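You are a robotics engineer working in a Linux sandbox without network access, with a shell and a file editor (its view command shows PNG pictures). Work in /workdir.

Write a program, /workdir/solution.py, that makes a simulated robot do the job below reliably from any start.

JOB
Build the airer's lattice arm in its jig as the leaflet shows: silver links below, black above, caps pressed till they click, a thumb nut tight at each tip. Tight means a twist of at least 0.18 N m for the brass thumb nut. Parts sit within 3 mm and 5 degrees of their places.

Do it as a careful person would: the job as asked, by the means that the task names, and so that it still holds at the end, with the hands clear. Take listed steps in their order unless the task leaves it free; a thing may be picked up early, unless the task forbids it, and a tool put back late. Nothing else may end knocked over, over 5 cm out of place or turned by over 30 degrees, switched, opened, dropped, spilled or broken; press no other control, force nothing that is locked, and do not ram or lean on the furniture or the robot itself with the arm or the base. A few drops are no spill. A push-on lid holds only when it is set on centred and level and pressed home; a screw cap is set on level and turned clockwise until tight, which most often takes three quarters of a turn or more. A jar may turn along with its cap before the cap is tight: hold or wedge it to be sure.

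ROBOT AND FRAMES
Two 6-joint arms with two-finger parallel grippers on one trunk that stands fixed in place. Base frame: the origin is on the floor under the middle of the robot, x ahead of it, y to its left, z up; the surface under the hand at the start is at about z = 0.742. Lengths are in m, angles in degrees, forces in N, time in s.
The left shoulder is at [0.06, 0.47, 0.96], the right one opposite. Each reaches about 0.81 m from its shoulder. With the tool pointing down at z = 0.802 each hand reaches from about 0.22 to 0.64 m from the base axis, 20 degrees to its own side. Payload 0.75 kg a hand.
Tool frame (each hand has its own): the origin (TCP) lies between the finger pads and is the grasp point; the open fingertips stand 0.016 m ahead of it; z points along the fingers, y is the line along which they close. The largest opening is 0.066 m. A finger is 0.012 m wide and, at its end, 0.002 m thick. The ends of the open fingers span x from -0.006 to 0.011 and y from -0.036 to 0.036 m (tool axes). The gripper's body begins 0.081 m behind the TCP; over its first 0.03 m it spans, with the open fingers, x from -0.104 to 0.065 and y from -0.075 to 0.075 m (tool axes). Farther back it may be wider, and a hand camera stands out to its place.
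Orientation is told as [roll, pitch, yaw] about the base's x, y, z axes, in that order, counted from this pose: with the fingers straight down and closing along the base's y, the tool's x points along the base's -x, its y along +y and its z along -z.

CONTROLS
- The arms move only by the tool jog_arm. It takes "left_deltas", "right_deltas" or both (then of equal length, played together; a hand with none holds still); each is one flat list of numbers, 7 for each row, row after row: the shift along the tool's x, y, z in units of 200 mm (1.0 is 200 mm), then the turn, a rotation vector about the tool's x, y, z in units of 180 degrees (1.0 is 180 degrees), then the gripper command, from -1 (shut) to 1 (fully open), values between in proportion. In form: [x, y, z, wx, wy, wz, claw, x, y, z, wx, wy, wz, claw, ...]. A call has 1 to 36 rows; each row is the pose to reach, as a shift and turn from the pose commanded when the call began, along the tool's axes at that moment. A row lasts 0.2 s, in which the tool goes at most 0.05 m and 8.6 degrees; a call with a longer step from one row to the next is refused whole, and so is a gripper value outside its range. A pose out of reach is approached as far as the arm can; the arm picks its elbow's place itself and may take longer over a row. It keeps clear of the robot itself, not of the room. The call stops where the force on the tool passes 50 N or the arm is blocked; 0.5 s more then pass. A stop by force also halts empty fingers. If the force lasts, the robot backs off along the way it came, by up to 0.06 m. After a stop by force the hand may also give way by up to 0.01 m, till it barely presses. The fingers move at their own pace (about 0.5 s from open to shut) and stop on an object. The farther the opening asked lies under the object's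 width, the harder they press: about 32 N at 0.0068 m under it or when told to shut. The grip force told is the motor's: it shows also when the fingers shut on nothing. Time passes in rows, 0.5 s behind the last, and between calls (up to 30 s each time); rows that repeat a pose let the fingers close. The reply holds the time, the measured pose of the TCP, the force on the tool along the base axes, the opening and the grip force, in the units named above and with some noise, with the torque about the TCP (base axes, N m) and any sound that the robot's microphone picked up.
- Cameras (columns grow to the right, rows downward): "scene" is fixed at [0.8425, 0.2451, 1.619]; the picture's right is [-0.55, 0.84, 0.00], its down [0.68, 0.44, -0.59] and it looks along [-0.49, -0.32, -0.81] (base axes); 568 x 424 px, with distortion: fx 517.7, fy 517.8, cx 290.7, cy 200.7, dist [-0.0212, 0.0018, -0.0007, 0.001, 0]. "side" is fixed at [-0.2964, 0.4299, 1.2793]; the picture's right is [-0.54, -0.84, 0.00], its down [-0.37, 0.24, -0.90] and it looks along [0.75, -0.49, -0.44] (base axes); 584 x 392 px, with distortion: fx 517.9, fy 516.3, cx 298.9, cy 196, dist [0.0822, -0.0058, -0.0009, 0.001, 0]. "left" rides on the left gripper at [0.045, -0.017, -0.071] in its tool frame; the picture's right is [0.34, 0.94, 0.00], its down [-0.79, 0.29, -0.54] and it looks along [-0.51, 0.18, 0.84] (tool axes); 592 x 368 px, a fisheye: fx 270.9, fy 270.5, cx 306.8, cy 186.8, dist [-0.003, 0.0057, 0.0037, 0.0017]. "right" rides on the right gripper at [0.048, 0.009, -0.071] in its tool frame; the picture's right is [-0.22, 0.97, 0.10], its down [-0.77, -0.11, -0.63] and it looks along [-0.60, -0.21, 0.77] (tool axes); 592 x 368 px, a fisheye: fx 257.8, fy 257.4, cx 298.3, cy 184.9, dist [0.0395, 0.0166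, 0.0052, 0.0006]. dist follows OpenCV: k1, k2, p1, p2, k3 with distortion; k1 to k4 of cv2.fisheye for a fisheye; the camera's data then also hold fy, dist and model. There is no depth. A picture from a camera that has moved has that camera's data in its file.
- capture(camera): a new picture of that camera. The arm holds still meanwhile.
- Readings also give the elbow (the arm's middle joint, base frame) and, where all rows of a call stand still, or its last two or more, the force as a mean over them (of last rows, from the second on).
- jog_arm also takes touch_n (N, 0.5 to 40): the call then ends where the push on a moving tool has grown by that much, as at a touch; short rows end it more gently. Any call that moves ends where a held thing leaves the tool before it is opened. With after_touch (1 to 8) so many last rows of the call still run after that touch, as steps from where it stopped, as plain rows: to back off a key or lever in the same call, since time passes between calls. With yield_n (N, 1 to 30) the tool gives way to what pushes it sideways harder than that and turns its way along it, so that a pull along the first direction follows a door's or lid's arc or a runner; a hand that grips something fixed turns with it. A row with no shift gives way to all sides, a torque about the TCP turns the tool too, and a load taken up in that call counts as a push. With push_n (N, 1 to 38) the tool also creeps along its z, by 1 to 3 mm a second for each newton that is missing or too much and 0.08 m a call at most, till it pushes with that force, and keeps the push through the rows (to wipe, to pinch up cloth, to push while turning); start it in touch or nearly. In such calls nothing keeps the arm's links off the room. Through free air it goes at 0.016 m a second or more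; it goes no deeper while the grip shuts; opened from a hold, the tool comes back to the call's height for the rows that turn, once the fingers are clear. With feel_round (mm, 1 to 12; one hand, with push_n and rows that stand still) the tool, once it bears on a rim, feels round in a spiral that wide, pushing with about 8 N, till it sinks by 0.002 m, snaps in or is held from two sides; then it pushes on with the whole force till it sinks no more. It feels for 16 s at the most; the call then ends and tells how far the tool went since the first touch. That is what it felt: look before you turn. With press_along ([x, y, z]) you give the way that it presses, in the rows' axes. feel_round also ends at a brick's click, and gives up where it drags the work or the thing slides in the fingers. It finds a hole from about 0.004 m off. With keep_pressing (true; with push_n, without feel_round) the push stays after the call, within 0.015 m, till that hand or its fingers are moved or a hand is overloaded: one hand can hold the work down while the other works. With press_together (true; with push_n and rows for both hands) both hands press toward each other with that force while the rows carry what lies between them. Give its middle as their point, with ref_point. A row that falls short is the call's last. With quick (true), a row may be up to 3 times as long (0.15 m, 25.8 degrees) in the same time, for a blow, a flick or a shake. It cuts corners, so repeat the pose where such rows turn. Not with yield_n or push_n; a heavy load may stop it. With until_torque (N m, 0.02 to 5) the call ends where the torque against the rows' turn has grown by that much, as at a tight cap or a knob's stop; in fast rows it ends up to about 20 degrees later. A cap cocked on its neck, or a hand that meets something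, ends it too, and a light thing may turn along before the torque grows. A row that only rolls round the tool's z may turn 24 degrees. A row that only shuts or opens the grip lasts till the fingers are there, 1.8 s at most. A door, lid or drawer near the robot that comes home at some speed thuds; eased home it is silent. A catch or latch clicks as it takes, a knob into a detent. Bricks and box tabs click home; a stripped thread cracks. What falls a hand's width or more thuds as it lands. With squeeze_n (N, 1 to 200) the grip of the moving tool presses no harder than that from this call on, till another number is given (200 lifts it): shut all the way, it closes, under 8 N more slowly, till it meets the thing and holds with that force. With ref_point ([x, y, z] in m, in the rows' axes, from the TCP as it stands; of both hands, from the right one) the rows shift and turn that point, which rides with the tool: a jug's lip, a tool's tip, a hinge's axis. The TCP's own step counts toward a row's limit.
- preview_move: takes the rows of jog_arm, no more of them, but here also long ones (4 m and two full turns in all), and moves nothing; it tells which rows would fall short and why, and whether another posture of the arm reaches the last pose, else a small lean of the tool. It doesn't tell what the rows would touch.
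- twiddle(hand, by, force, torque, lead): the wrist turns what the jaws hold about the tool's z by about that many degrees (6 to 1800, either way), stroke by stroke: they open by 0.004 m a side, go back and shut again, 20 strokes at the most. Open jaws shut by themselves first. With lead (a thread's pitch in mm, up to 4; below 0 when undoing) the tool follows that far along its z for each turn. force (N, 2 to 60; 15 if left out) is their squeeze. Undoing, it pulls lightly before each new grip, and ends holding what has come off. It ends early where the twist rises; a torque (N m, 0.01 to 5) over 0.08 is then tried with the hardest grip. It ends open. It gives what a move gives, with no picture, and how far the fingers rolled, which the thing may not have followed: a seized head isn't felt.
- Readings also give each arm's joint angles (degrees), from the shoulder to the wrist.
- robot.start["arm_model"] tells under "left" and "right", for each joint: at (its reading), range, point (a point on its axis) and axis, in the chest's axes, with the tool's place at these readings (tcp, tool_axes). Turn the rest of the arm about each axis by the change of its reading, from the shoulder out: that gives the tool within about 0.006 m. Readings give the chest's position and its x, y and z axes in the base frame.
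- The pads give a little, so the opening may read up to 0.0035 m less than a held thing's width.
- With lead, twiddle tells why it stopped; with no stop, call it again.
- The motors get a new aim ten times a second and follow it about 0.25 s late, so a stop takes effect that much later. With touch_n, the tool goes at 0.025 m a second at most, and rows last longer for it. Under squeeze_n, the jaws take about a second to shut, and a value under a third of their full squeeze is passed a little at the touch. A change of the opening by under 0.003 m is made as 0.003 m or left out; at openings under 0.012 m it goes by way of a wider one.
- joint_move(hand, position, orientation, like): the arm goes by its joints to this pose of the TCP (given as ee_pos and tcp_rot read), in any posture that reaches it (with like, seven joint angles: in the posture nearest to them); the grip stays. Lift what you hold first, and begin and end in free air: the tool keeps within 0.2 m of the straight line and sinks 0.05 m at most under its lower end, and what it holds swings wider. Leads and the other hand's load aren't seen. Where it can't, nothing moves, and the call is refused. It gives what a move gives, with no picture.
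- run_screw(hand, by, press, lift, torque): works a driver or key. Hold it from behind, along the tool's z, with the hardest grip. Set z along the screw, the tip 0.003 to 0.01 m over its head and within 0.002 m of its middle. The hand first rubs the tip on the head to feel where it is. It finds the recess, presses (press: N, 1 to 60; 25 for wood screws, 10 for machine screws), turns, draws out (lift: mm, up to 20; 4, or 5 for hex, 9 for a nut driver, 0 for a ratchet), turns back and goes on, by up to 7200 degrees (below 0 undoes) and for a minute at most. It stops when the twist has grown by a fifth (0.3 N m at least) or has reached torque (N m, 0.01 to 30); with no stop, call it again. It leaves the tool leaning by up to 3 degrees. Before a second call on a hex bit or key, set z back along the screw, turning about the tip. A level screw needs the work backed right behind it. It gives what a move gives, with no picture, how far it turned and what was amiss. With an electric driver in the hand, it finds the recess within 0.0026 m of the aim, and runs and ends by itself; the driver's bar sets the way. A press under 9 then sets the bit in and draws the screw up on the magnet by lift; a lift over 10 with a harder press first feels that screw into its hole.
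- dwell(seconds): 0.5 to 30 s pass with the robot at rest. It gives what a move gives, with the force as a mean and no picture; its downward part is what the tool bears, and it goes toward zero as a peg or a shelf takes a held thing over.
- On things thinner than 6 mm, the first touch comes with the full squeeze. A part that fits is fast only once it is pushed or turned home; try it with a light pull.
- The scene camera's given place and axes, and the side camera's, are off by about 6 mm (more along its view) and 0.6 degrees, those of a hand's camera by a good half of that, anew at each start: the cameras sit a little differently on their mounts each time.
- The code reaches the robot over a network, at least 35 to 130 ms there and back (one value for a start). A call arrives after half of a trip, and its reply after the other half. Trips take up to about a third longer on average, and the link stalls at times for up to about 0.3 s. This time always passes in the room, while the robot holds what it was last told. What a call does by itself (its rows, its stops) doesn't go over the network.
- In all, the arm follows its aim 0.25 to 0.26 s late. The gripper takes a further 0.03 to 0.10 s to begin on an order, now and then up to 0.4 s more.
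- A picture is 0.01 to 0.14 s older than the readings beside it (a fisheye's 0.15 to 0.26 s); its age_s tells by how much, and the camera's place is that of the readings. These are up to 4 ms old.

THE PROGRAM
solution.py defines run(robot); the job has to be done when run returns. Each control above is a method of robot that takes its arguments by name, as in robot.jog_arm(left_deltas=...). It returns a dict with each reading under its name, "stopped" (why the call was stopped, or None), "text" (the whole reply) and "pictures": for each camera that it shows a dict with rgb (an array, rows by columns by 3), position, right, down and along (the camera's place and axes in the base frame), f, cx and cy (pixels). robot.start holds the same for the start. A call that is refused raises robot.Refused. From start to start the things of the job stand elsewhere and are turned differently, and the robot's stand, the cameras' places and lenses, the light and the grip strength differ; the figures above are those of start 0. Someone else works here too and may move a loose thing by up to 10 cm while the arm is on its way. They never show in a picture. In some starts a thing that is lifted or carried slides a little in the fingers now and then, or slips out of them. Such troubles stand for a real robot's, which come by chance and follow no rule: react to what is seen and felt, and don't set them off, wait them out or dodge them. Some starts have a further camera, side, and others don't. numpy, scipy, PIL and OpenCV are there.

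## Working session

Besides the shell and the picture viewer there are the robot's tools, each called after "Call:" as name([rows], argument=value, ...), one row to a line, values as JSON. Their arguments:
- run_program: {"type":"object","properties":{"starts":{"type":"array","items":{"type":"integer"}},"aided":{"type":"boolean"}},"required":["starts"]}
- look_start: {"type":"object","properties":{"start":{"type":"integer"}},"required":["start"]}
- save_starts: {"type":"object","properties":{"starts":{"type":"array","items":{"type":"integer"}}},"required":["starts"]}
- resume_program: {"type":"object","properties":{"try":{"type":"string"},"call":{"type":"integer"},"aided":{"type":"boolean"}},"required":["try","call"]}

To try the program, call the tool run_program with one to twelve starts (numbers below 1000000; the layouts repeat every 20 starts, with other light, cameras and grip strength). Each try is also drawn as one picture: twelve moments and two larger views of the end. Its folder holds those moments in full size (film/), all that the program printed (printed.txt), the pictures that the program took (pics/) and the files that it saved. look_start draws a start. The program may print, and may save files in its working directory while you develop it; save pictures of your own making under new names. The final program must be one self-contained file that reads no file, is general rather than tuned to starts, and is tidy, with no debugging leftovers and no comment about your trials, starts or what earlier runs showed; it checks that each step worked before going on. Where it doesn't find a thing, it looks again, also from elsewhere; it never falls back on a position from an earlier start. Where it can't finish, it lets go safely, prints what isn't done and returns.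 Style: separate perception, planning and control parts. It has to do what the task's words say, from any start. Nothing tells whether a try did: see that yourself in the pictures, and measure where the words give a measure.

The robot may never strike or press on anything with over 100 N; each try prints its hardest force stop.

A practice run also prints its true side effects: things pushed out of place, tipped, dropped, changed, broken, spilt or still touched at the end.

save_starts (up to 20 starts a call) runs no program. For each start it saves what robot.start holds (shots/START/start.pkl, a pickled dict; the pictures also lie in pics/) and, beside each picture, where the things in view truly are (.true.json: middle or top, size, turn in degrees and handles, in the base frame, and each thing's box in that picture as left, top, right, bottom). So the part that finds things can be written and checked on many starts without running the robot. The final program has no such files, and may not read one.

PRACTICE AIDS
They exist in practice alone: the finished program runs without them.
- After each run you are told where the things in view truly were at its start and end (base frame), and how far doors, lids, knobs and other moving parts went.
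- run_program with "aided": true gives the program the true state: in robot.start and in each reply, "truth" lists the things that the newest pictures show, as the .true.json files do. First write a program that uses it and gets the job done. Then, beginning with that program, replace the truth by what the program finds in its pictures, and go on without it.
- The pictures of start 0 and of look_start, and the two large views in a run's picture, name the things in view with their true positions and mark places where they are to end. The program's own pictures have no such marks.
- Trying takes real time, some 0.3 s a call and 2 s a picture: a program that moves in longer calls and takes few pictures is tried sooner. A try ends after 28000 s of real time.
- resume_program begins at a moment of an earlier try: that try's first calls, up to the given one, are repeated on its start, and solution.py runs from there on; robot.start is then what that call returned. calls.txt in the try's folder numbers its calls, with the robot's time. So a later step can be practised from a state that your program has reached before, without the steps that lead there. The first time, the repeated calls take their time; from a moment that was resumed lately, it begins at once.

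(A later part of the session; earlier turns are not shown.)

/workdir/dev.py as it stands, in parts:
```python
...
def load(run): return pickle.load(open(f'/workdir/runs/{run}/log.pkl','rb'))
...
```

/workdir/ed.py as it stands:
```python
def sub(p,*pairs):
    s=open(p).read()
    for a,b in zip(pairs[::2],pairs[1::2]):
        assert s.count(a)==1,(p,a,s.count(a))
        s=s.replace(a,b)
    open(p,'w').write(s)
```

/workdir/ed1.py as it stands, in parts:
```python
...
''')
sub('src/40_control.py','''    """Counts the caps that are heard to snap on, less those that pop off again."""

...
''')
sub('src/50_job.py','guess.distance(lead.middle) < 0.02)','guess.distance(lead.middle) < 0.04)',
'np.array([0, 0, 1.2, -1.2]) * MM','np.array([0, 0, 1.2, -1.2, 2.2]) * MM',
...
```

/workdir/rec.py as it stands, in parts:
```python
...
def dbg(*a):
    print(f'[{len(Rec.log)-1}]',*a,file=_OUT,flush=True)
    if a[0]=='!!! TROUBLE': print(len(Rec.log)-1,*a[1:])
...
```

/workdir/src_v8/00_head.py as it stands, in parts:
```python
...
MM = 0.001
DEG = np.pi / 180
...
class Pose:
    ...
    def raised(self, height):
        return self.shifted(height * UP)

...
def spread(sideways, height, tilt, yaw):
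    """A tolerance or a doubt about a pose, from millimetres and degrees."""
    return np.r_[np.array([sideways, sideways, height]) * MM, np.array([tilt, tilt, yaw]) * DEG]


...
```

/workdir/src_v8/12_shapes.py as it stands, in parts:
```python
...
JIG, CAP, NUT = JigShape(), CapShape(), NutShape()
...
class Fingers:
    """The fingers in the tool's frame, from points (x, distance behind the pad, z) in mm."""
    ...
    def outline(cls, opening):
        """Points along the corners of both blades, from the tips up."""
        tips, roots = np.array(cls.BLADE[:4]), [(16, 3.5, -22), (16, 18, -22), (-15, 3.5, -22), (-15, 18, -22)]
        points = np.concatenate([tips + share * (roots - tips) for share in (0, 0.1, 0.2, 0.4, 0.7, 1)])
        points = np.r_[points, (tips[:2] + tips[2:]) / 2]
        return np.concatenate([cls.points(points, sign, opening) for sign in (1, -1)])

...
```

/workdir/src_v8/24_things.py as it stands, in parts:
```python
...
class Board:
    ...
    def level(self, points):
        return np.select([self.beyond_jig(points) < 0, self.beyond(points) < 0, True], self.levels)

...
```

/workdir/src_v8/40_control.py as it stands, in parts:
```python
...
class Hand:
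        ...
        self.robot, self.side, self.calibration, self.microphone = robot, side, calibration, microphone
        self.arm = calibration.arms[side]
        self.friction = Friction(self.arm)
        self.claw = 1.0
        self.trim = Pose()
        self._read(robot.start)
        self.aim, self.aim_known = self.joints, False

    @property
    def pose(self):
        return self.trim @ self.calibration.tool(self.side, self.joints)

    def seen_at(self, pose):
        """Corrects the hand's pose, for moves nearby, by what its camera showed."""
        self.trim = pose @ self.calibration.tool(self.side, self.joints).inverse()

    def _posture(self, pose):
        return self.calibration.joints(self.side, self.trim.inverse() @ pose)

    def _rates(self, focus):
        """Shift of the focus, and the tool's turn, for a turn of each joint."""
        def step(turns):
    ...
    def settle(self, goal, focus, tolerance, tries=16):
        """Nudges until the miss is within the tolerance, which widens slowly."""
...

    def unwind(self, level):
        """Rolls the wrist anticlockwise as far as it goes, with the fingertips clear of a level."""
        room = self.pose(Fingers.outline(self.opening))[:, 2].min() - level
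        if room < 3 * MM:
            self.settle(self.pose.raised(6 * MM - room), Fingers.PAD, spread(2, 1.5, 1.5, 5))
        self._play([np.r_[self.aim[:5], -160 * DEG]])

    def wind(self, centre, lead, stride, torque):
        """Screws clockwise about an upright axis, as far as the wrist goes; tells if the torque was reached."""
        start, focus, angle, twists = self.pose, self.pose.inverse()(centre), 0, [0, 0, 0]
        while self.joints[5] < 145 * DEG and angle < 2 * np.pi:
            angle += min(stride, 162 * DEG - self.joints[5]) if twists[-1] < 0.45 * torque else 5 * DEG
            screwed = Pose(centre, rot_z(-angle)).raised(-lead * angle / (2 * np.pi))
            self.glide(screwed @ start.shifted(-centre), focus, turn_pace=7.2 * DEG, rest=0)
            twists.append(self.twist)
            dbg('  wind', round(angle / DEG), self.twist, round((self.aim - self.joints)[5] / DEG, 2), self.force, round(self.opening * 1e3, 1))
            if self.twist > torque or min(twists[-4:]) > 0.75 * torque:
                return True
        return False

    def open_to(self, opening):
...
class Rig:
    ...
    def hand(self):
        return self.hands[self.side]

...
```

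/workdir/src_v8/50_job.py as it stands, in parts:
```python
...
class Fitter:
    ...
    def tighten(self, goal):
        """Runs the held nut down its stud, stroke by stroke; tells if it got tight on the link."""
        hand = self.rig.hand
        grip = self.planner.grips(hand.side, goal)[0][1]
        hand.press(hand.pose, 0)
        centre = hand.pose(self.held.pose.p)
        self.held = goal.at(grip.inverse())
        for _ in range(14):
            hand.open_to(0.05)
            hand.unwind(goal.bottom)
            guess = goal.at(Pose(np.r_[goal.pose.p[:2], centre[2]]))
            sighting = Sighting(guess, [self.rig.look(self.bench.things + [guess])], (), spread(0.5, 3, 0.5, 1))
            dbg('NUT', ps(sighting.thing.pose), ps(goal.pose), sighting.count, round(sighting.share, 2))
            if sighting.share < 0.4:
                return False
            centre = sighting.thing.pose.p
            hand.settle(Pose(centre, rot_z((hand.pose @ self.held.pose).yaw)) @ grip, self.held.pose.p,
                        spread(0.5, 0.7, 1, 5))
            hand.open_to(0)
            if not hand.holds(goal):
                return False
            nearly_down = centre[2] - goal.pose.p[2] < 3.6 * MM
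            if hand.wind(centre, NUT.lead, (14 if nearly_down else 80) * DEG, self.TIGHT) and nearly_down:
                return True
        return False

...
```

View /workdir/v/a.png

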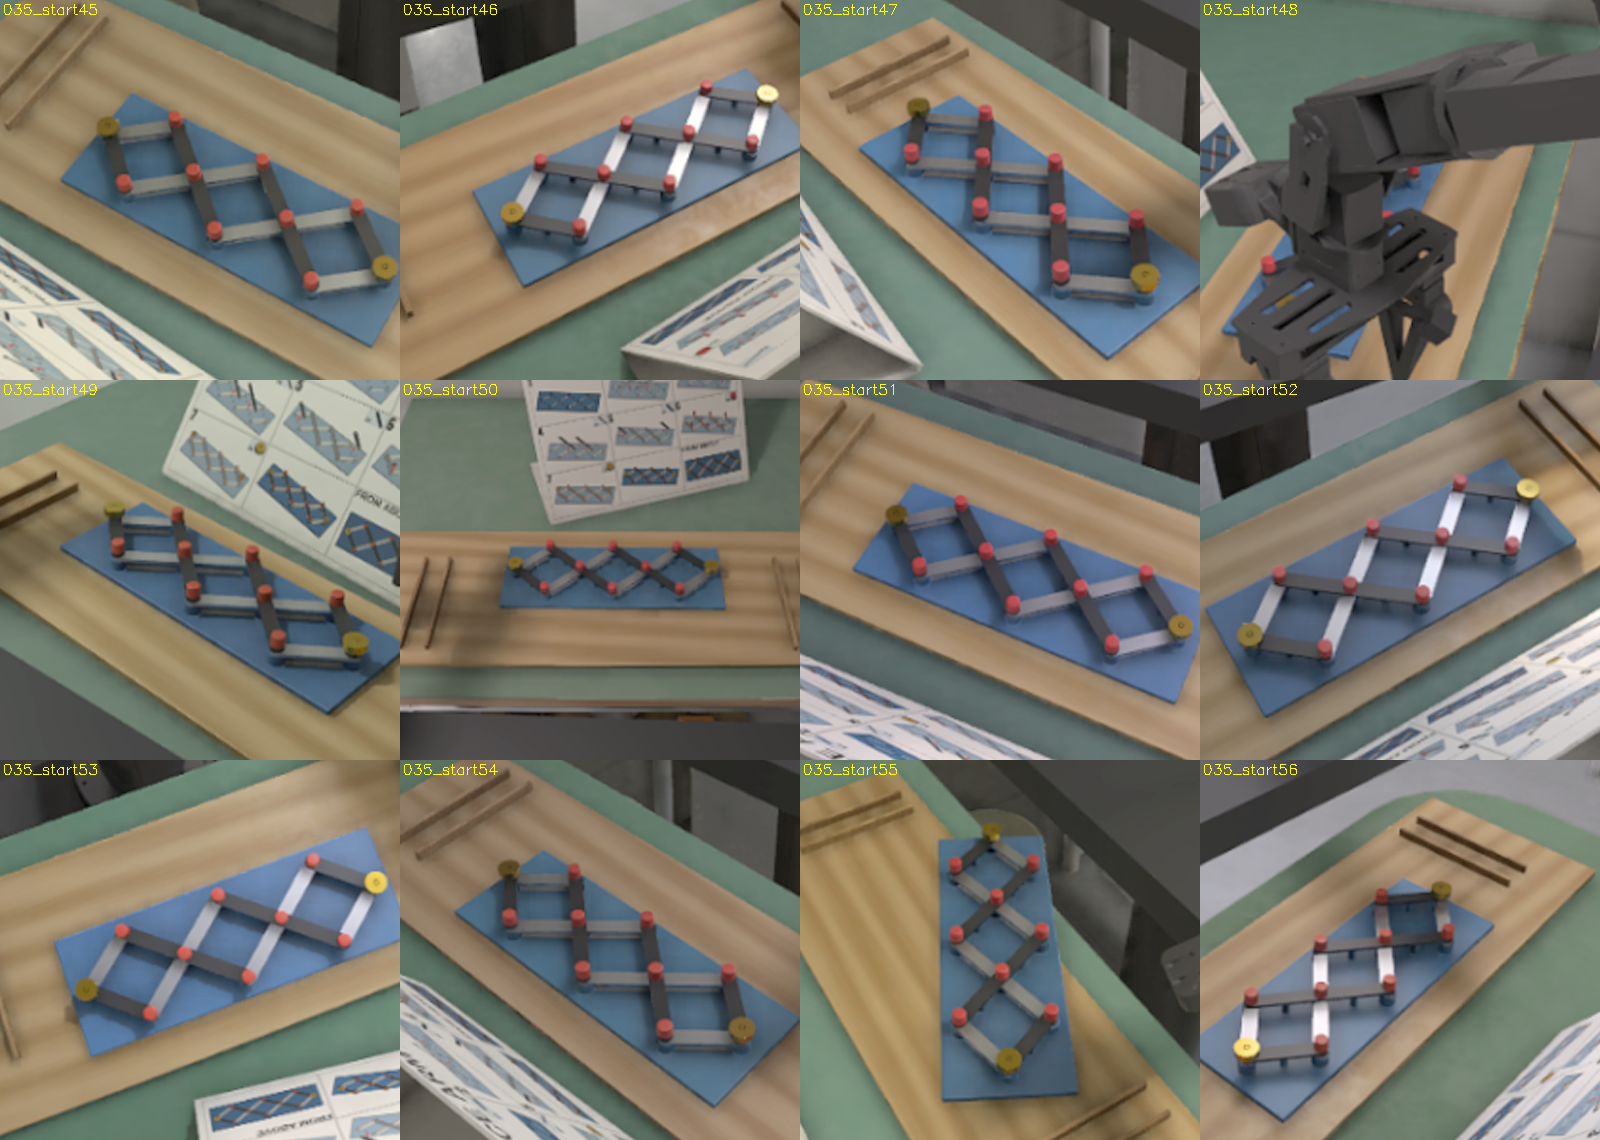

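```bash
cd /workdir && python - <<'E'
import glob,json
for run in ('035_start50',):
  fs=sorted(glob.glob(f'runs/{run}/pics/*.json'),key=lambda f:int(f.split('/')[-1].split('_')[0]))
  fs=[f for f in fs if not f.split('/')[-1].startswith('000')]
  caps=[l.split() for l in open(f'runs/{run}/calls.txt') if 'capture' in l]
  last=0
  for f,c in list(zip(fs,caps))[-34:]:
    p=json.load(open(f))['position']; print('%s/%s+%d(%.1f,%.1f,%.1f)'%(c[0],f.split('/')[-1][:-5],int(c[0])-last,*[v*1e3 for v in p]),end=' '); last=int(c[0])
E
echo; grep joint_move runs/035_start*/calls.txt | awk -F'[: ]' '$2>3'; grep -E "NUT|wind" runs/036_start50/dev.txt | sed -n '22,90p'
```

```text
798/855_right+798(290.7,-99.2,854.9) 805/862_right+7(290.8,-100.7,851.3) 809/866_right+4(395.7,-55.8,886.2) 836/894_right+27(285.7,-136.0,895.1) 839/897_right+3(284.7,-138.2,856.0) 844/902_right+5(284.9,-137.7,853.6) 848/906_right+4(444.9,-112.2,883.7) 876/934_right+28(268.0,-178.1,904.4) 881/940_right+5(265.8,-181.5,863.0) 886/945_right+5(266.2,-179.6,860.9) 890/949_right+4(366.5,-100.6,892.4) 911/970_left+21(294.7,225.4,900.2) 918/977_left+7(292.7,226.4,864.2) 938/998_left+20(295.8,224.1,859.2) 942/1002_left+4(422.6,193.0,891.9) 954/1014_left+12(505.9,159.6,869.8) 978/1038_left+24(498.9,164.4,877.2) 1002/1063_left+24(503.3,161.4,875.6) 1026/1087_left+24(502.5,162.9,874.1) 1050/1112_left+24(504.2,163.4,871.5) 1071/1133_left+21(504.8,163.8,871.3) 1103/1166_right+32(314.8,-194.2,902.5) 1107/1170_right+4(314.5,-194.1,864.9) 1115/1178_right+8(315.9,-194.3,860.9) 1119/1182_right+4(415.8,-155.5,896.7) 1130/1193_right+11(415.8,-156.5,895.2) 1148/1211_right+18(520.1,-130.0,887.4) 1162/1225_right+14(515.8,-135.9,885.9) 1172/1236_right+10(516.4,-135.3,889.4) 1186/1250_right+14(516.6,-134.6,888.6) 1197/1261_right+11(515.3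,-135.6,884.2) 1225/1290_right+28(516.9,-133.9,886.1) 1262/1327_right+37(516.7,-135.3,884.6) 1290/1356_right+28(516.1,-134.1,883.5) 
runs/035_start50/calls.txt:285 487.1 s joint_move
runs/035_start54/calls.txt:1037 1457.1 s joint_move
runs/035_start55/calls.txt:56 140.1 s joint_move
runs/035_start56/calls.txt:882 1284.4 s joint_move
[880]   wind 80 0.01 0.24 [-8.8  4.8  2.2] 21.9
[881]   wind 160 0.0 0.04 [-6.1  5.3  3. ] 21.9
[882]   wind 240 0.05 0.05 [ 8.1 -5.2 -3.3] 21.9
[883]   wind 320 0.04 0.47 [ 4.7 -2.6 -2.9] 21.9
[886] NUT (0.7 165.3 24.0 y0.0 t0.1) (0.6 165.4 20.8 y-30.0 t0.0) 48 0.94
[890]   wind 14 0.04 0.3 [-0.1 -1.8  1.9] 21.0
[891]   wind 28 0.04 0.31 [ 4.4 -2.6  8.1] 21.0
[892]   wind 42 0.01 0.27 [-2.1  1.4  5.8] 21.0
[893]   wind 56 0.04 0.21 [-5.   3.4  0. ] 21.0
[894]   wind 70 0.05 0.34 [-4.5  3.6  2.8] 21.0
[895]   wind 84 0.0 0.42 [-5.2  3.8  2.9] 21.0
[896]   wind 98 0.01 0.47 [-4.8  2.7  3.6] 21.0
[897]   wind 112 -0.01 0.3 [-8.3  6.   2.5] 21.0
[898]   wind 126 0.03 0.45 [-5.6  3.7  2.7] 21.0
[899]   wind 140 0.04 0.24 [-1.4  2.5  0.9] 21.0
[900]   wind 154 0.02 0.46 [-7.7  6.4  2.7] 21.0
[901]   wind 168 0.03 0.41 [-9.1  7.   1.9] 21.0
[902]   wind 182 0.06 0.54 [ 1.6 -0.2  4.1] 21.0
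[903]   wind 196 0.07 0.5 [-1.1  2.3  0.8] 21.0
[904]   wind 210 0.01 0.47 [ 0.2  0.4 -0.6] 21.0
[905]   wind 224 0.06 0.29 [-4.1  2.8  0. ] 21.0
[906]   wind 238 0.05 0.02 [ 9.7 -5.7 -2.2] 21.0
[907]   wind 252 0.03 0.27 [-0.7  1.7 -0.7] 21.0
[908]   wind 266 0.05 0.05 [ 8.  -4.4 -2.4] 21.0
[909]   wind 280 0.02 -0.26 [ 2.4 -2.4 -3.7] 21.0
[910]   wind 294 0.01 0.18 [ 7.7 -5.1 -3. ] 21.0
[911]   wind 308 0.01 0.06 [ 7.5 -4.8 -3.8] 21.0
[914] NUT (0.9 165.2 23.5 y0.0 t0.2) (0.6 165.4 20.8 y-30.0 t0.0) 43 0.84
[923]   wind 14 0.03 0.46 [-5.5  4.2 -0.4] 21.6
[924]   wind 28 0.04 0.25 [-2.8  1.8  0.4] 21.6
[925]   wind 42 0.05 0.12 [-4.9  3.7  1.1] 21.6
[926]   wind 56 0.02 0.36 [-11.2   7.5   1.7] 21.3
[927]   wind 70 0.05 0.36 [-5.2  4.3  0.8] 21.3
[928]   wind 84 0.04 0.16 [ 2.7 -1.5  0.7] 21.3
[929]   wind 98 0.05 0.4 [-1.2  0.3  1.1] 21.3
[930]   wind 112 0.03 0.06 [-1.5  3.   0.6] 21.3
[931]   wind 126 0.04 0.3 [-6.2  3.9  0.6] 21.3
[932]   wind 140 -0.02 0.37 [-1.2  0.5  1.8] 21.0
[933]   wind 154 0.01 0.42 [-5.5  2.6  0.1] 21.0
[934]   wind 168 0.04 0.01 [-2.1  2.4 -0.2] 21.0
[935]   wind 182 -0.02 0.46 [ 1.9 -0.1  1.6] 21.0
[936]   wind 196 0.04 0.29 [0.2 0.4 6. ] 21.0
[937]   wind 210 0.02 0.67 [-3.7  3.5  4.3] 21.0
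[938]   wind 224 0.01 0.46 [ 2.  -0.4 -1.5] 21.0
[939]   wind 238 0.05 0.69 [ 7.5 -5.8 -0.7] 21.0
[940]   wind 252 -0.01 0.19 [ 2.4 -1.7 -1. ] 21.0
[941]   wind 266 0.02 0.14 [ 4.4 -1.6  1.2] 21.0
[942]   wind 280 0.01 0.37 [ 3.8 -2.  -0.6] 21.0
[943]   wind 294 0.16 0.64 [ 5.7 -2.4 -0.3] 21.0
[944]   wind 299 0.15 0.81 [ 8.5 -4.5  0.5] 21.0
[945]   wind 304 0.2 0.65 [-6.6  5.2  1.9] 21.0
[946]   wind 309 0.29 1.23 [-3.4  2.7  1.8] 21.0
[949] NUT (1.4 165.8 22.4 y0.0 t0.2) (0.6 165.4 20.8 y-30.0 t0.0) 44 0.86
[956]   wind 14 0.45 1.66 [-5.6  3.6  0.3] 21.9
[990] NUT (0.8 -166.0 27.9 y-0.0 t0.1) (0.8 -165.6 20.8 y45.0 t0.0) 48 0.94
[996]   wind 80 0.06 0.89 [-7.9 -7.5  0.3] 21.0
[997]   wind 160 0.05 0.73 [-10.   -9.    1.6] 21.0
[998]   wind 240 0.03 0.84 [ 8.2  7.4 -1.3] 21.0
[999]   wind 320 0.05 0.86 [ 8.9  8.8 -2.9] 21.0
[1002] NUT (0.8 -166.6 27.5 y0.0 t0.0) (0.8 -165.6 20.8 y45.0 t0.0) 48 0.91
[1015]   wind 80 0.02 0.84 [-8.2 -7.1 -0.5] 21.0
[1016]   wind 160 0.0 0.76 [-6.5 -5.1  2.7] 21.0
[1017]   wind 240 0.02 0.57 [ 3.3  5.  -2.2] 21.0
[1018]   wind 320 0.05 1.07 [ 4.5  2.  -1.9] 21.0
[1021] NUT (1.3 -166.1 26.5 y0.0 t0.1) (0.8 -165.6 20.8 y45.0 t0.0) 49 0.94
[1027]   wind 80 0.03 0.61 [-7.1 -6.2  0. ] 21.0
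[1028]   wind 160 0.06 0.73 [-10.7  -9.8   2.3] 21.0
[1029]   wind 240 0.05 0.7 [ 2.2  3.2 -1.5] 21.0
[1030]   wind 320 -0.02 0.47 [ 8.   6.1 -1.4] 21.0
```

```bash
cd /workdir && python - <<'E'
from ed import sub
sub('src/40_control.py','''    def unwind(self, level):
        """Rolls the wrist anticlockwise as far as it goes, with the fingertips clear of a level."""
        room = self.pose(Fingers.outline(self.opening))[:, 2].min() - level
        if room < 3 * MM:
            self.settle(self.pose.raised(6 * MM - room), Fingers.PAD, spread(2, 1.5, 1.5, 5))
''','''    def unwind(self, level):
        """Rolls the wrist anticlockwise as far as it goes, with the fingertips clear of a level."""
        if self.bottom < level + 3 * MM:
            self.settle(self.pose.raised(level + 6 * MM - self.bottom), Fingers.PAD, spread(2, 1.5, 1.5, 5))
''','''    def seen_at(self, pose):''','''    @property
    def bottom(self):
        """The height of the fingertips' lowest corner."""
        return self.pose(Fingers.outline(self.opening))[:, 2].min()

    def seen_at(self, pose):''',
'''        """Screws clockwise about an upright axis, as far as the wrist goes; tells if the torque was reached."""''',
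'''        """Screws clockwise about an upright axis; gives the angle at which the torque is reached, else infinity."""''',
'''min(twists[-4:]) > 0.75 * torque:
                return True
        return False
''','''min(twists[-4:]) > 0.75 * torque:
                return angle
        return np.inf
''')
sub('src/50_job.py','''        """Runs the held nut down its stud, stroke by stroke; tells if it got tight on the link."""
''','''        """Runs the held nut down its stud, stroke by stroke; tells if it got tight on the link.

        It counts as tight when it has resisted one stroke and, gripped anew, soon resists the next as well.
        """
''','''        centre = hand.pose(self.held.pose.p)
''','''        centre, resisted = hand.pose(self.held.pose.p), False
''','for _ in range(14):','for _ in range(15):',
'''            if hand.wind(centre, NUT.lead, (14 if nearly_down else 80) * DEG, self.TIGHT) and nearly_down:
                return True
''','''            turned = hand.wind(centre, NUT.lead, (5 if resisted else 14 if nearly_down else 80) * DEG, self.TIGHT)
            dbg('TURNED', round(min(999, turned / DEG)), round((hand.bottom - goal.bottom) * 1e3, 1))
            if resisted and turned < 90 * DEG and nearly_down and hand.bottom > goal.bottom:
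                return True
            resisted = turned < np.inf
''')
E
for r in 48 50 54 55; do grep "SNAP 16" runs/036_start$r/dev.txt; done; grep -n "SNAP" rec.py | head
```

```text
[885] SNAP 16
[794] SNAP 16
[1127] SNAP 16
[876] SNAP 16
47:    dbg('SNAP',len(J.bench.fitted))
60:if globals().get('SNAP'):
62:        J=restore(robot,SNAP); upgrade(J); del LEAFLET[len(J.bench.fitted)+STEPS:]
```

```bash
cd /workdir && cat mk.sh && diff -r src src_v8; ls runs | tail -20
```

```text
#!/bin/bash
# mk.sh dev [SNAP STEPS] | mk.sh final
if [ "$1" = final ]; then
  cat src/*.py | grep -v -E '^\s*dbg\(|# dbg$' | cat -s | python -c "
import sys,re
s=sys.stdin.read()
s=re.sub(r'\n\n(?=(class |def |# ====.*\n# [A-Z]))','\n\n\n',s)
s=re.sub(r'(\n    [^\n]*\n)\n(?=[A-Za-z#])(?!class |def )',lambda m:m.group(1)+'\n\n',s)
open('solution.py','w').write(s)"
else (cat src/*.py; echo "SNAP='$2'; STEPS=${3:-99}; DROP=${4:-0}"; cat rec.py) > solution.py; fi
python -c "import ast;ast.parse(open('solution.py').read())"
diff -r src/40_control.py src_v8/40_control.py
74,78d73
<     @property
<     def bottom(self):
<         """The height of the fingertips' lowest corner."""
<         return self.pose(Fingers.outline(self.opening))[:, 2].min()
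< 
226,227c221,223
<         if self.bottom < level + 3 * MM:
<             self.settle(self.pose.raised(level + 6 * MM - self.bottom), Fingers.PAD, spread(2, 1.5, 1.5, 5))
---
>         room = self.pose(Fingers.outline(self.opening))[:, 2].min() - level
>         if room < 3 * MM:
>             self.settle(self.pose.raised(6 * MM - room), Fingers.PAD, spread(2, 1.5, 1.5, 5))
231c227
<         """Screws clockwise about an upright axis; gives the angle at which the torque is reached, else infinity."""
---
>         """Screws clockwise about an upright axis, as far as the wrist goes; tells if the torque was reached."""
240,241c236,237
<                 return angle
<         return np.inf
---
>                 return True
>         return False
diff -r src/50_job.py src_v8/50_job.py
188,191c188
<         """Runs the held nut down its stud, stroke by stroke; tells if it got tight on the link.
< 
<         It counts as tight when it has resisted one stroke and, gripped anew, soon resists the next as well.
<         """
---
>         """Runs the held nut down its stud, stroke by stroke; tells if it got tight on the link."""
195c192
<         centre, resisted = hand.pose(self.held.pose.p), False
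---
>         centre = hand.pose(self.held.pose.p)
197c194
<         for _ in range(15):
---
>         for _ in range(14):
212,214c209
<             turned = hand.wind(centre, NUT.lead, (5 if resisted else 14 if nearly_down else 80) * DEG, self.TIGHT)
<             dbg('TURNED', round(min(999, turned / DEG)), round((hand.bottom - goal.bottom) * 1e3, 1))
<             if resisted and turned < 90 * DEG and nearly_down and hand.bottom > goal.bottom:
---
>             if hand.wind(centre, NUT.lead, (14 if nearly_down else 80) * DEG, self.TIGHT) and nearly_down:
216d210
<             resisted = turned < np.inf
035_start48
035_start49
035_start50
035_start51
035_start52
035_start53
035_start54
035_start55
035_start56
036_start48
036_start50
036_start54
036_start55
037_start55
038_start55
039_start55
040_start55
041_start55
042_start55
043_start55
```

```bash
cd /workdir && cat src/50_job.py
```

```text
# =============================================================================
# The job
# =============================================================================

class Scout:
    """Takes the cameras round to find the things."""

    OVER_JIG = [(-0.01, 0.05, 0.12, -45, 22), (0, 0.12, 0.09, -90, 15), (0, 0.15, 0.08, 45, 0)]
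    OVER_KIT = [(-0.13, 0.07, 0.17, 0, -6), (-0.03, 0.28, 0.18, 0, -16), (-0.04, 0.34, 0.14, -90, 0)]
    ROUND = grid([-0.16, 0], [-0.36, -0.22, -0.07, 0.07, 0.22, 0.36], [0])

    def __init__(self, rig, planner):
        self.rig, self.planner, self.bench = rig, planner, None

    def survey(self):
        """Calibrates both hands over the jig, and finds the board and the kit."""
        left, right = ([self.rig.look_from(side, mirrored(side, *pose))
                        for pose in self.OVER_JIG + self.OVER_KIT][len(self.OVER_JIG):] for side in SIDES)
        overviews = left[:2] + right[:2]
        self.bench = Bench(Board(overviews, self.rig.calibration.jig))
        for shape in Bench.KIT:
            for views in (left[1:], right[1:]) if shape.is_link else (overviews, right[:2] + left[:2]):
                self.bench.note_level_things(shape, views)
            self._follow_leads(shape, overviews, [])
        return self.bench

    def _follow_leads(self, shape, views, tried):
        """Has a close look at the likeliest places in the views while things of this shape are missing."""
        count, guises = self.bench.missing(shape), [shape, shape.on_edge] if isinstance(shape, SilverLink) else [shape]
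        leads = [lead for view, guise in itertools.product(views, guises)
                 for lead in itertools.islice(self.bench.leads(guise, view), 2 * count)]
        for _, lead in sorted(leads, key=lambda lead: -lead[0]):
            known = [other for other in self.bench.things + tried if other.shape is lead.shape]
            if self.bench.missing(shape) and all(norm((lead.middle - other.middle)[:2]) > 0.01 for other in known):
                dbg('follow', shape.name, type(lead.shape).__name__, ps(lead.pose), round(_, 2))
                tried.append(lead)
                self.inspect(lead)

    def inspect(self, guess):
        """Looks closely at a place, and notes the thing if it lies there."""
        views = []
        for _ in range(2 if guess.shape.is_link else 3):
            viewpoint = self.planner.viewpoint(guess, self.rig.side, views)
            if not viewpoint:
                return
            views.append(self.rig.look_from(*viewpoint, self.bench.things))
            if len(views) == 1:
                leads = itertools.islice(self.bench.leads(guess.shape, views[0]), 8)
                guess = min((lead for _, lead in leads if guess.distance(lead.middle) < 0.04), default=None,
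                            key=lambda lead: norm(lead.middle - guess.middle))
                if not guess:
                    return
        self.bench.identify(guess, views)

    def search(self, near):
        """Looks round a point, and then farther and farther from it, until nothing is missing."""
        tried = []
        for point in [near, *sorted(self.ROUND, key=lambda point: norm(point - near))]:
            view = self.rig.look_from(*self.planner.lookout(point, self.rig.side), self.bench.things)
            self.bench.review(view)
            for shape in Bench.KIT:
                self._follow_leads(shape, [view], tried)
            if not any(map(self.bench.missing, Bench.KIT)):
                return

    def seated_link(self, goal):
        """The link as two views show it in its seat, or None if it doesn't sit there."""
        things = self.bench.things + [goal]
        views = [self.rig.look(things)]
        views.append(self.rig.look_from(*self.planner.viewpoint(goal, self.rig.side, views), things))
        return self.bench.seated(goal, views)


class Fitter:
    """Takes a thing, brings it to its place and fixes it there."""

    CLICK_FORCES = range(2, 43, 4)
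    TIGHT = 0.32
    FEELERS = np.array([0, 0, 1.2, -1.2, 2.2]) * MM

    def __init__(self, rig, planner, bench):
        self.rig, self.planner, self.bench = rig, planner, bench
        self.held = self.origin = None

    def _confirm(self, thing):
        if not self.bench.confirm(thing, self.rig.look(self.bench.things)):
            raise Failed(f"the {thing.shape.name} does not lie as it was seen")

    def take(self, move):
        """Shuts the fingers on the thing, with a look from above and another from close by."""
        self.rig.use(move.side)
        hand, thing, opening = self.rig.hand, move.thing, Planner.opening(move.thing)
        thing.pose = move.start.pose

        def tool():
            return off_ground(thing.pose @ move.grip, opening, self.bench.board)

        def over(height):
            return tool().shifted(move.aside).raised(height)

        hand.travel(above(over(0) @ Pose((0.015 * thing.shape.is_link, 0, 0))))
        self._confirm(thing)
        hand.open_to(opening)
        hand.glide(over(16 * MM))
        hand.settle(over(16 * MM), Fingers.PAD, spread(1.2, 3, 1.5, 1.5))
        self._confirm(thing)
        self.bench.forget(thing)
        hand.glide(over(3 * MM), pace=4 * MM)
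        if hand.miss(tool(), Fingers.PAD)[2] > -7 * MM:
            hand.settle(tool(), Fingers.PAD, spread(0.6, 0.5, 1, 1))
        if norm(hand.miss(tool(), Fingers.PAD)[:3]) > 2.5 * MM:
            raise Failed(f"the fingers did not get round the {thing.shape.name}")
        before = hand.pose
        hand.open_to(0)
        dbg('shut', round(hand.opening * 1e3, 1), round(thing.width * 1e3, 1), hand.miss(tool(), Fingers.PAD)[:3] * 1e3)
        if not hand.holds(thing):
            raise Failed(f"the fingers missed the {thing.shape.name}")
        self.held = pinched(thing, before.raised(min(0, hand.pose.p[2] - before.p[2])))
        if move.aside.any():
            hand.glide(over(2 * MM), pace=4 * MM)

    def _track(self, just_taken=False):
        """Checks that the thing is still in the fingers, and sees how it sits there."""
        if not self.rig.hand.holds(self.held):
            raise Failed(f"the {self.held.shape.name} slipped out of the fingers")
        self.held = in_hand(self.held, self.rig.look(self.bench.things, self.held), just_taken)

    def _tool_at(self, goal):
        return goal.pose @ self.held.pose.inverse()

    def bring(self, goal, snug):
        """Lifts the held thing and lowers it at the goal.

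        A snug goal has pins or sockets to meet.  If they are missed, the hand feels to and fro along the
        line of its camera's sight, in which the thing's place is least sure.
        """
        hand = self.rig.hand
        self.origin = hand.pose
        hand.glide(self.origin.raised(12 * MM), pace=4 * MM)
        self._track(just_taken=True)
        hanging = 12 * MM * goal.shape.toppled
        hand.glide(above(self.origin).raised(hanging))
        hand.travel(above(self._tool_at(goal)).raised(hanging))
        entry = Obstacles(self.bench.board, self.bench.things).entry(goal)
        tolerance = spread(0.4, 1, 0.8, 0.35) if goal.shape.is_link else spread(0.35, 1, 1.5, 10)
        tolerance = tolerance * (1 if snug else 3)
        for feeler in self.FEELERS:
            hand.glide(self._tool_at(goal).raised(entry + 7 * MM), self.held.pose.p)
            self._track()
            tool, focus = self._tool_at(goal), self.held.pose.p
            tool = tool.shifted(feeler * rot_z(tool.yaw)[:, 0])
            hand.settle(tool.raised(entry + 4.5 * MM), focus, 2 * tolerance)
            hand.settle(tool.raised(entry + 2.5 * MM), focus, tolerance)
            left = hand.sink(tool, focus, tolerance)
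            dbg('left', round(left * 1e3, 1), 'entry', round(entry * 1e3, 1))
            if left < goal.shape.slack or not snug:
                self.origin = None
                return
        raise Failed(f"the {goal.shape.name} did not go down in its place")

    def click(self, pose, snaps_before):
        """Presses a cap harder and harder until it snaps on or the fingers slip down it, and leans against drift."""
        hand, sideways = self.rig.hand, np.zeros(2)
        with contextlib.suppress(Interrupted):
            for force in self.CLICK_FORCES:
                miss = hand.miss(pose, Fingers.PAD)
                dbg('  press', force - 4, miss[:3] * 1e3, hand.force, sideways)
                if self.rig.microphone.snaps > snaps_before or miss[2] > 3 * MM:
                    break
                sideways += 4 / MM * (miss - np.clip(miss, -0.5 * MM, 0.5 * MM))[:2]
                hand.press(pose, force, sideways)

    def stamp(self, move):
        """Presses a cap on its pin with the shut fingertips, which push harder than the pads can by friction."""
        self.rig.use(move.side)
        hand, cap, snaps = self.rig.hand, move.thing, self.rig.microphone.snaps
        tool = move.start.pose @ move.grip
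        hand.travel(above(tool))
        self._confirm(cap)
        cap.pose = move.start.pose
        hand.open_to(0)
        hand.glide(tool.raised(7 * MM))
        hand.settle(tool.raised(5 * MM), Fingers.CORNER, spread(0.6, 1, 2, 5))
        self.click(tool, snaps)
        self.release()

    def tighten(self, goal):
        """Runs the held nut down its stud, stroke by stroke; tells if it got tight on the link.

        It counts as tight when it has resisted one stroke and, gripped anew, soon resists the next as well.
        """
        hand = self.rig.hand
        grip = self.planner.grips(hand.side, goal)[0][1]
        hand.press(hand.pose, 0)
        centre, resisted = hand.pose(self.held.pose.p), False
        self.held = goal.at(grip.inverse())
        for _ in range(15):
            hand.open_to(0.05)
            hand.unwind(goal.bottom)
            guess = goal.at(Pose(np.r_[goal.pose.p[:2], centre[2]]))
            sighting = Sighting(guess, [self.rig.look(self.bench.things + [guess])], (), spread(0.5, 3, 0.5, 1))
            dbg('NUT', ps(sighting.thing.pose), ps(goal.pose), sighting.count, round(sighting.share, 2))
            if sighting.share < 0.4:
                return False
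            centre = sighting.thing.pose.p
            hand.settle(Pose(centre, rot_z((hand.pose @ self.held.pose).yaw)) @ grip, self.held.pose.p,
                        spread(0.5, 0.7, 1, 5))
            hand.open_to(0)
            if not hand.holds(goal):
                return False
            nearly_down = centre[2] - goal.pose.p[2] < 3.6 * MM
            turned = hand.wind(centre, NUT.lead, (5 if resisted else 14 if nearly_down else 80) * DEG, self.TIGHT)
            dbg('TURNED', round(min(999, turned / DEG)), round((hand.bottom - goal.bottom) * 1e3, 1))
            if resisted and turned < 90 * DEG and nearly_down and hand.bottom > goal.bottom:
                return True
            resisted = turned < np.inf
        return False

    def release(self):
        """Opens the fingers and draws them up along their pads; gives the thing that they held, as it was left."""
        hand = self.rig.hand
        tool, held, self.held, self.origin = hand.pose, self.held, None, None
        hand.press(tool, 2 if held and held.shape is CAP else 0)
        hand.open_to(Planner.opening(held) if held else hand.opening + 6 * MM)
        bank = tool.R[2, 1]
        way = unit(UP - bank * tool.R[:, 1])
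        hand.glide(tool.shifted((20 + 40 * abs(bank)) * MM * way), pace=5 * MM)
        hand.claw = 1.0
        hand.glide(above(tool.shifted(22 * MM * way), way).raised(30 * MM * abs(bank)), rest=2)
        self.rig.calibration.loosen(0.5 * MM)
        return held and Thing(held.shape, tool @ held.pose, held.scale)

    def let_go(self):
        """Frees the hand after a trouble; a thing that it carries goes back where it came from."""
        hand, origin, self.origin = self.rig.hand, self.origin, None
        if origin and hand.holds(self.held):
            hand.glide(above(hand.pose))
            hand.travel(above(origin))
            hand.glide(origin.raised(10 * MM))
            hand.sink(origin, Fingers.PAD, spread(1, 1, 2, 2))
        self.release()


class Job:
    """Follows the leaflet step by step."""

    ATTEMPTS = 12

    def __init__(self, robot):
        self.troubles = Failed, robot.Refused
        self.rig = Rig(robot)
        self.planner = Planner(self.rig.calibration)
        self.scout = Scout(self.rig, self.planner)
        self.bench = self.fitter = None

    @property
    def open_steps(self):
        return [step for step in LEAFLET if not self.bench or step not in self.bench.fitted]

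    @property
    def clicks_wanting(self):
        """By how many the fitted caps outnumber those that, by ear, have snapped on and stayed on."""
        fitted = sum(step.shape is CAP and step not in self.open_steps for step in LEAFLET)
        return fitted - self.rig.microphone.snaps + self.rig.microphone.pops

    def build(self):
        """Tries each step until it is done; after a trouble it frees the hand and looks where things are now."""
        self.rig.get_bearings()
        self.bench = self.scout.survey()
        self.fitter = Fitter(self.rig, self.planner, self.bench)
        self.go_on()  # dbg
    def go_on(self):  # dbg
        attempts, trouble = Counter(), None
        while self.open_steps:
            step = self.open_steps[0]
            attempts[step] or snapshot(self)  # dbg
            attempts[step] += 1
            if attempts[step] > self.ATTEMPTS:
                raise Failed(trouble or f"no {step.shape.name} could be brought to its place")
            try:
                if trouble:
                    self.fitter.let_go()
                if trouble or self.bench.missing(step.shape):
                    self.scout.search(self.rig.hand.pose.p)
                trouble = None
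                self._advance(self.open_steps[0])
                self._make_up_clicks()
            except self.troubles as error:
                dbg('!!! TROUBLE', error)
                trouble = error
                self.planner.setbacks.append((self.rig.side, self.rig.hand.pose))

    def _advance(self, step):
        """Makes the next move of a step: into the arm, or to a spot from where that is easier."""
        goal = seat(step, self.bench)
        move = self.planner.next_move(goal, self.bench)
        if not move:
            for thing in self.bench.spares(step.shape):
                self.bench.forget(thing)
            raise Failed(f"no {step.shape.name} was found within reach")
        final = move.goal.sits_in(goal)
        dbg('=== PLAN', goal.shape.name, type(move.thing.shape).__name__ * move.thing.shape.toppled, move.side, round(move.cost, 1), 'lean', round(180 - move.grip.tilt / DEG), move.grip.p * 1e3, final, ps(move.start.pose), ps(move.goal.pose))
        self.fitter.take(move)
        snaps = self.rig.microphone.snaps
        if not move.start.sits_in(goal):
            self.fitter.bring(move.goal, snug=final)
        if final:
            self.bench.fitted[step] = self._fix(move.goal, snaps)
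            self.planner.setbacks.clear()
        else:
            self.scout.inspect(self.fitter.release())

    def _fix(self, goal, snaps_before):
        """Finishes the fitting of the held thing and lets go of it; gives the thing as it sits."""
        if goal.shape is CAP:
            self.fitter.click(self.rig.hand.pose, snaps_before)
            self.fitter.release()
            return goal
        if goal.shape is NUT:
            tight = False
            with contextlib.suppress(Interrupted):
                tight = self.fitter.tighten(goal)
            nut = self.fitter.release()
            if not tight:
                self.bench.loose.append(nut)
                raise Failed("a thumb nut is on its stud but not tight")
            return goal
        self.fitter.release()
        link = self.scout.seated_link(goal)
        if not link:
            raise Failed(f"the {goal.shape.name} does not sit in its place")
        return link

    def _make_up_clicks(self):
        """While a cap has not snapped on or has popped off, stamps the latest a few times and then the others."""
        caps = [cap for cap in reversed(self.bench.fitted.values()) if cap.shape is CAP]
        for cap in 3 * caps[:1] + caps:
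            if self.clicks_wanting > 0:
                for move in self.planner.stamps(cap, self.bench)[:1]:
                    dbg('=== STAMP', move.side, round(move.cost, 1), 'lean', round(180 - move.grip.tilt / DEG), ps(move.start.pose))
                    self.fitter.stamp(move)

    def withdraw(self):
        if self.fitter:
            self.fitter.let_go()
        self.rig.use(None)

    def report(self):
        left = Counter(step.shape for step in self.open_steps)
        left[CAP] += max(0, self.clicks_wanting)
        if +left:
            return "Not fitted: " + ", ".join(f"{count} x {shape.name}" for shape, count in (+left).items()) + "."
        return "The lattice arm is built: 8 links seated, 8 caps clicked, 2 thumb nuts tight."


def run(robot):
    job = Job(robot)
    for part in (job.build, job.withdraw):
        try:
            part()
        except job.troubles as trouble:
            print(f"Stopped: {trouble}.")
    print(job.report())
```

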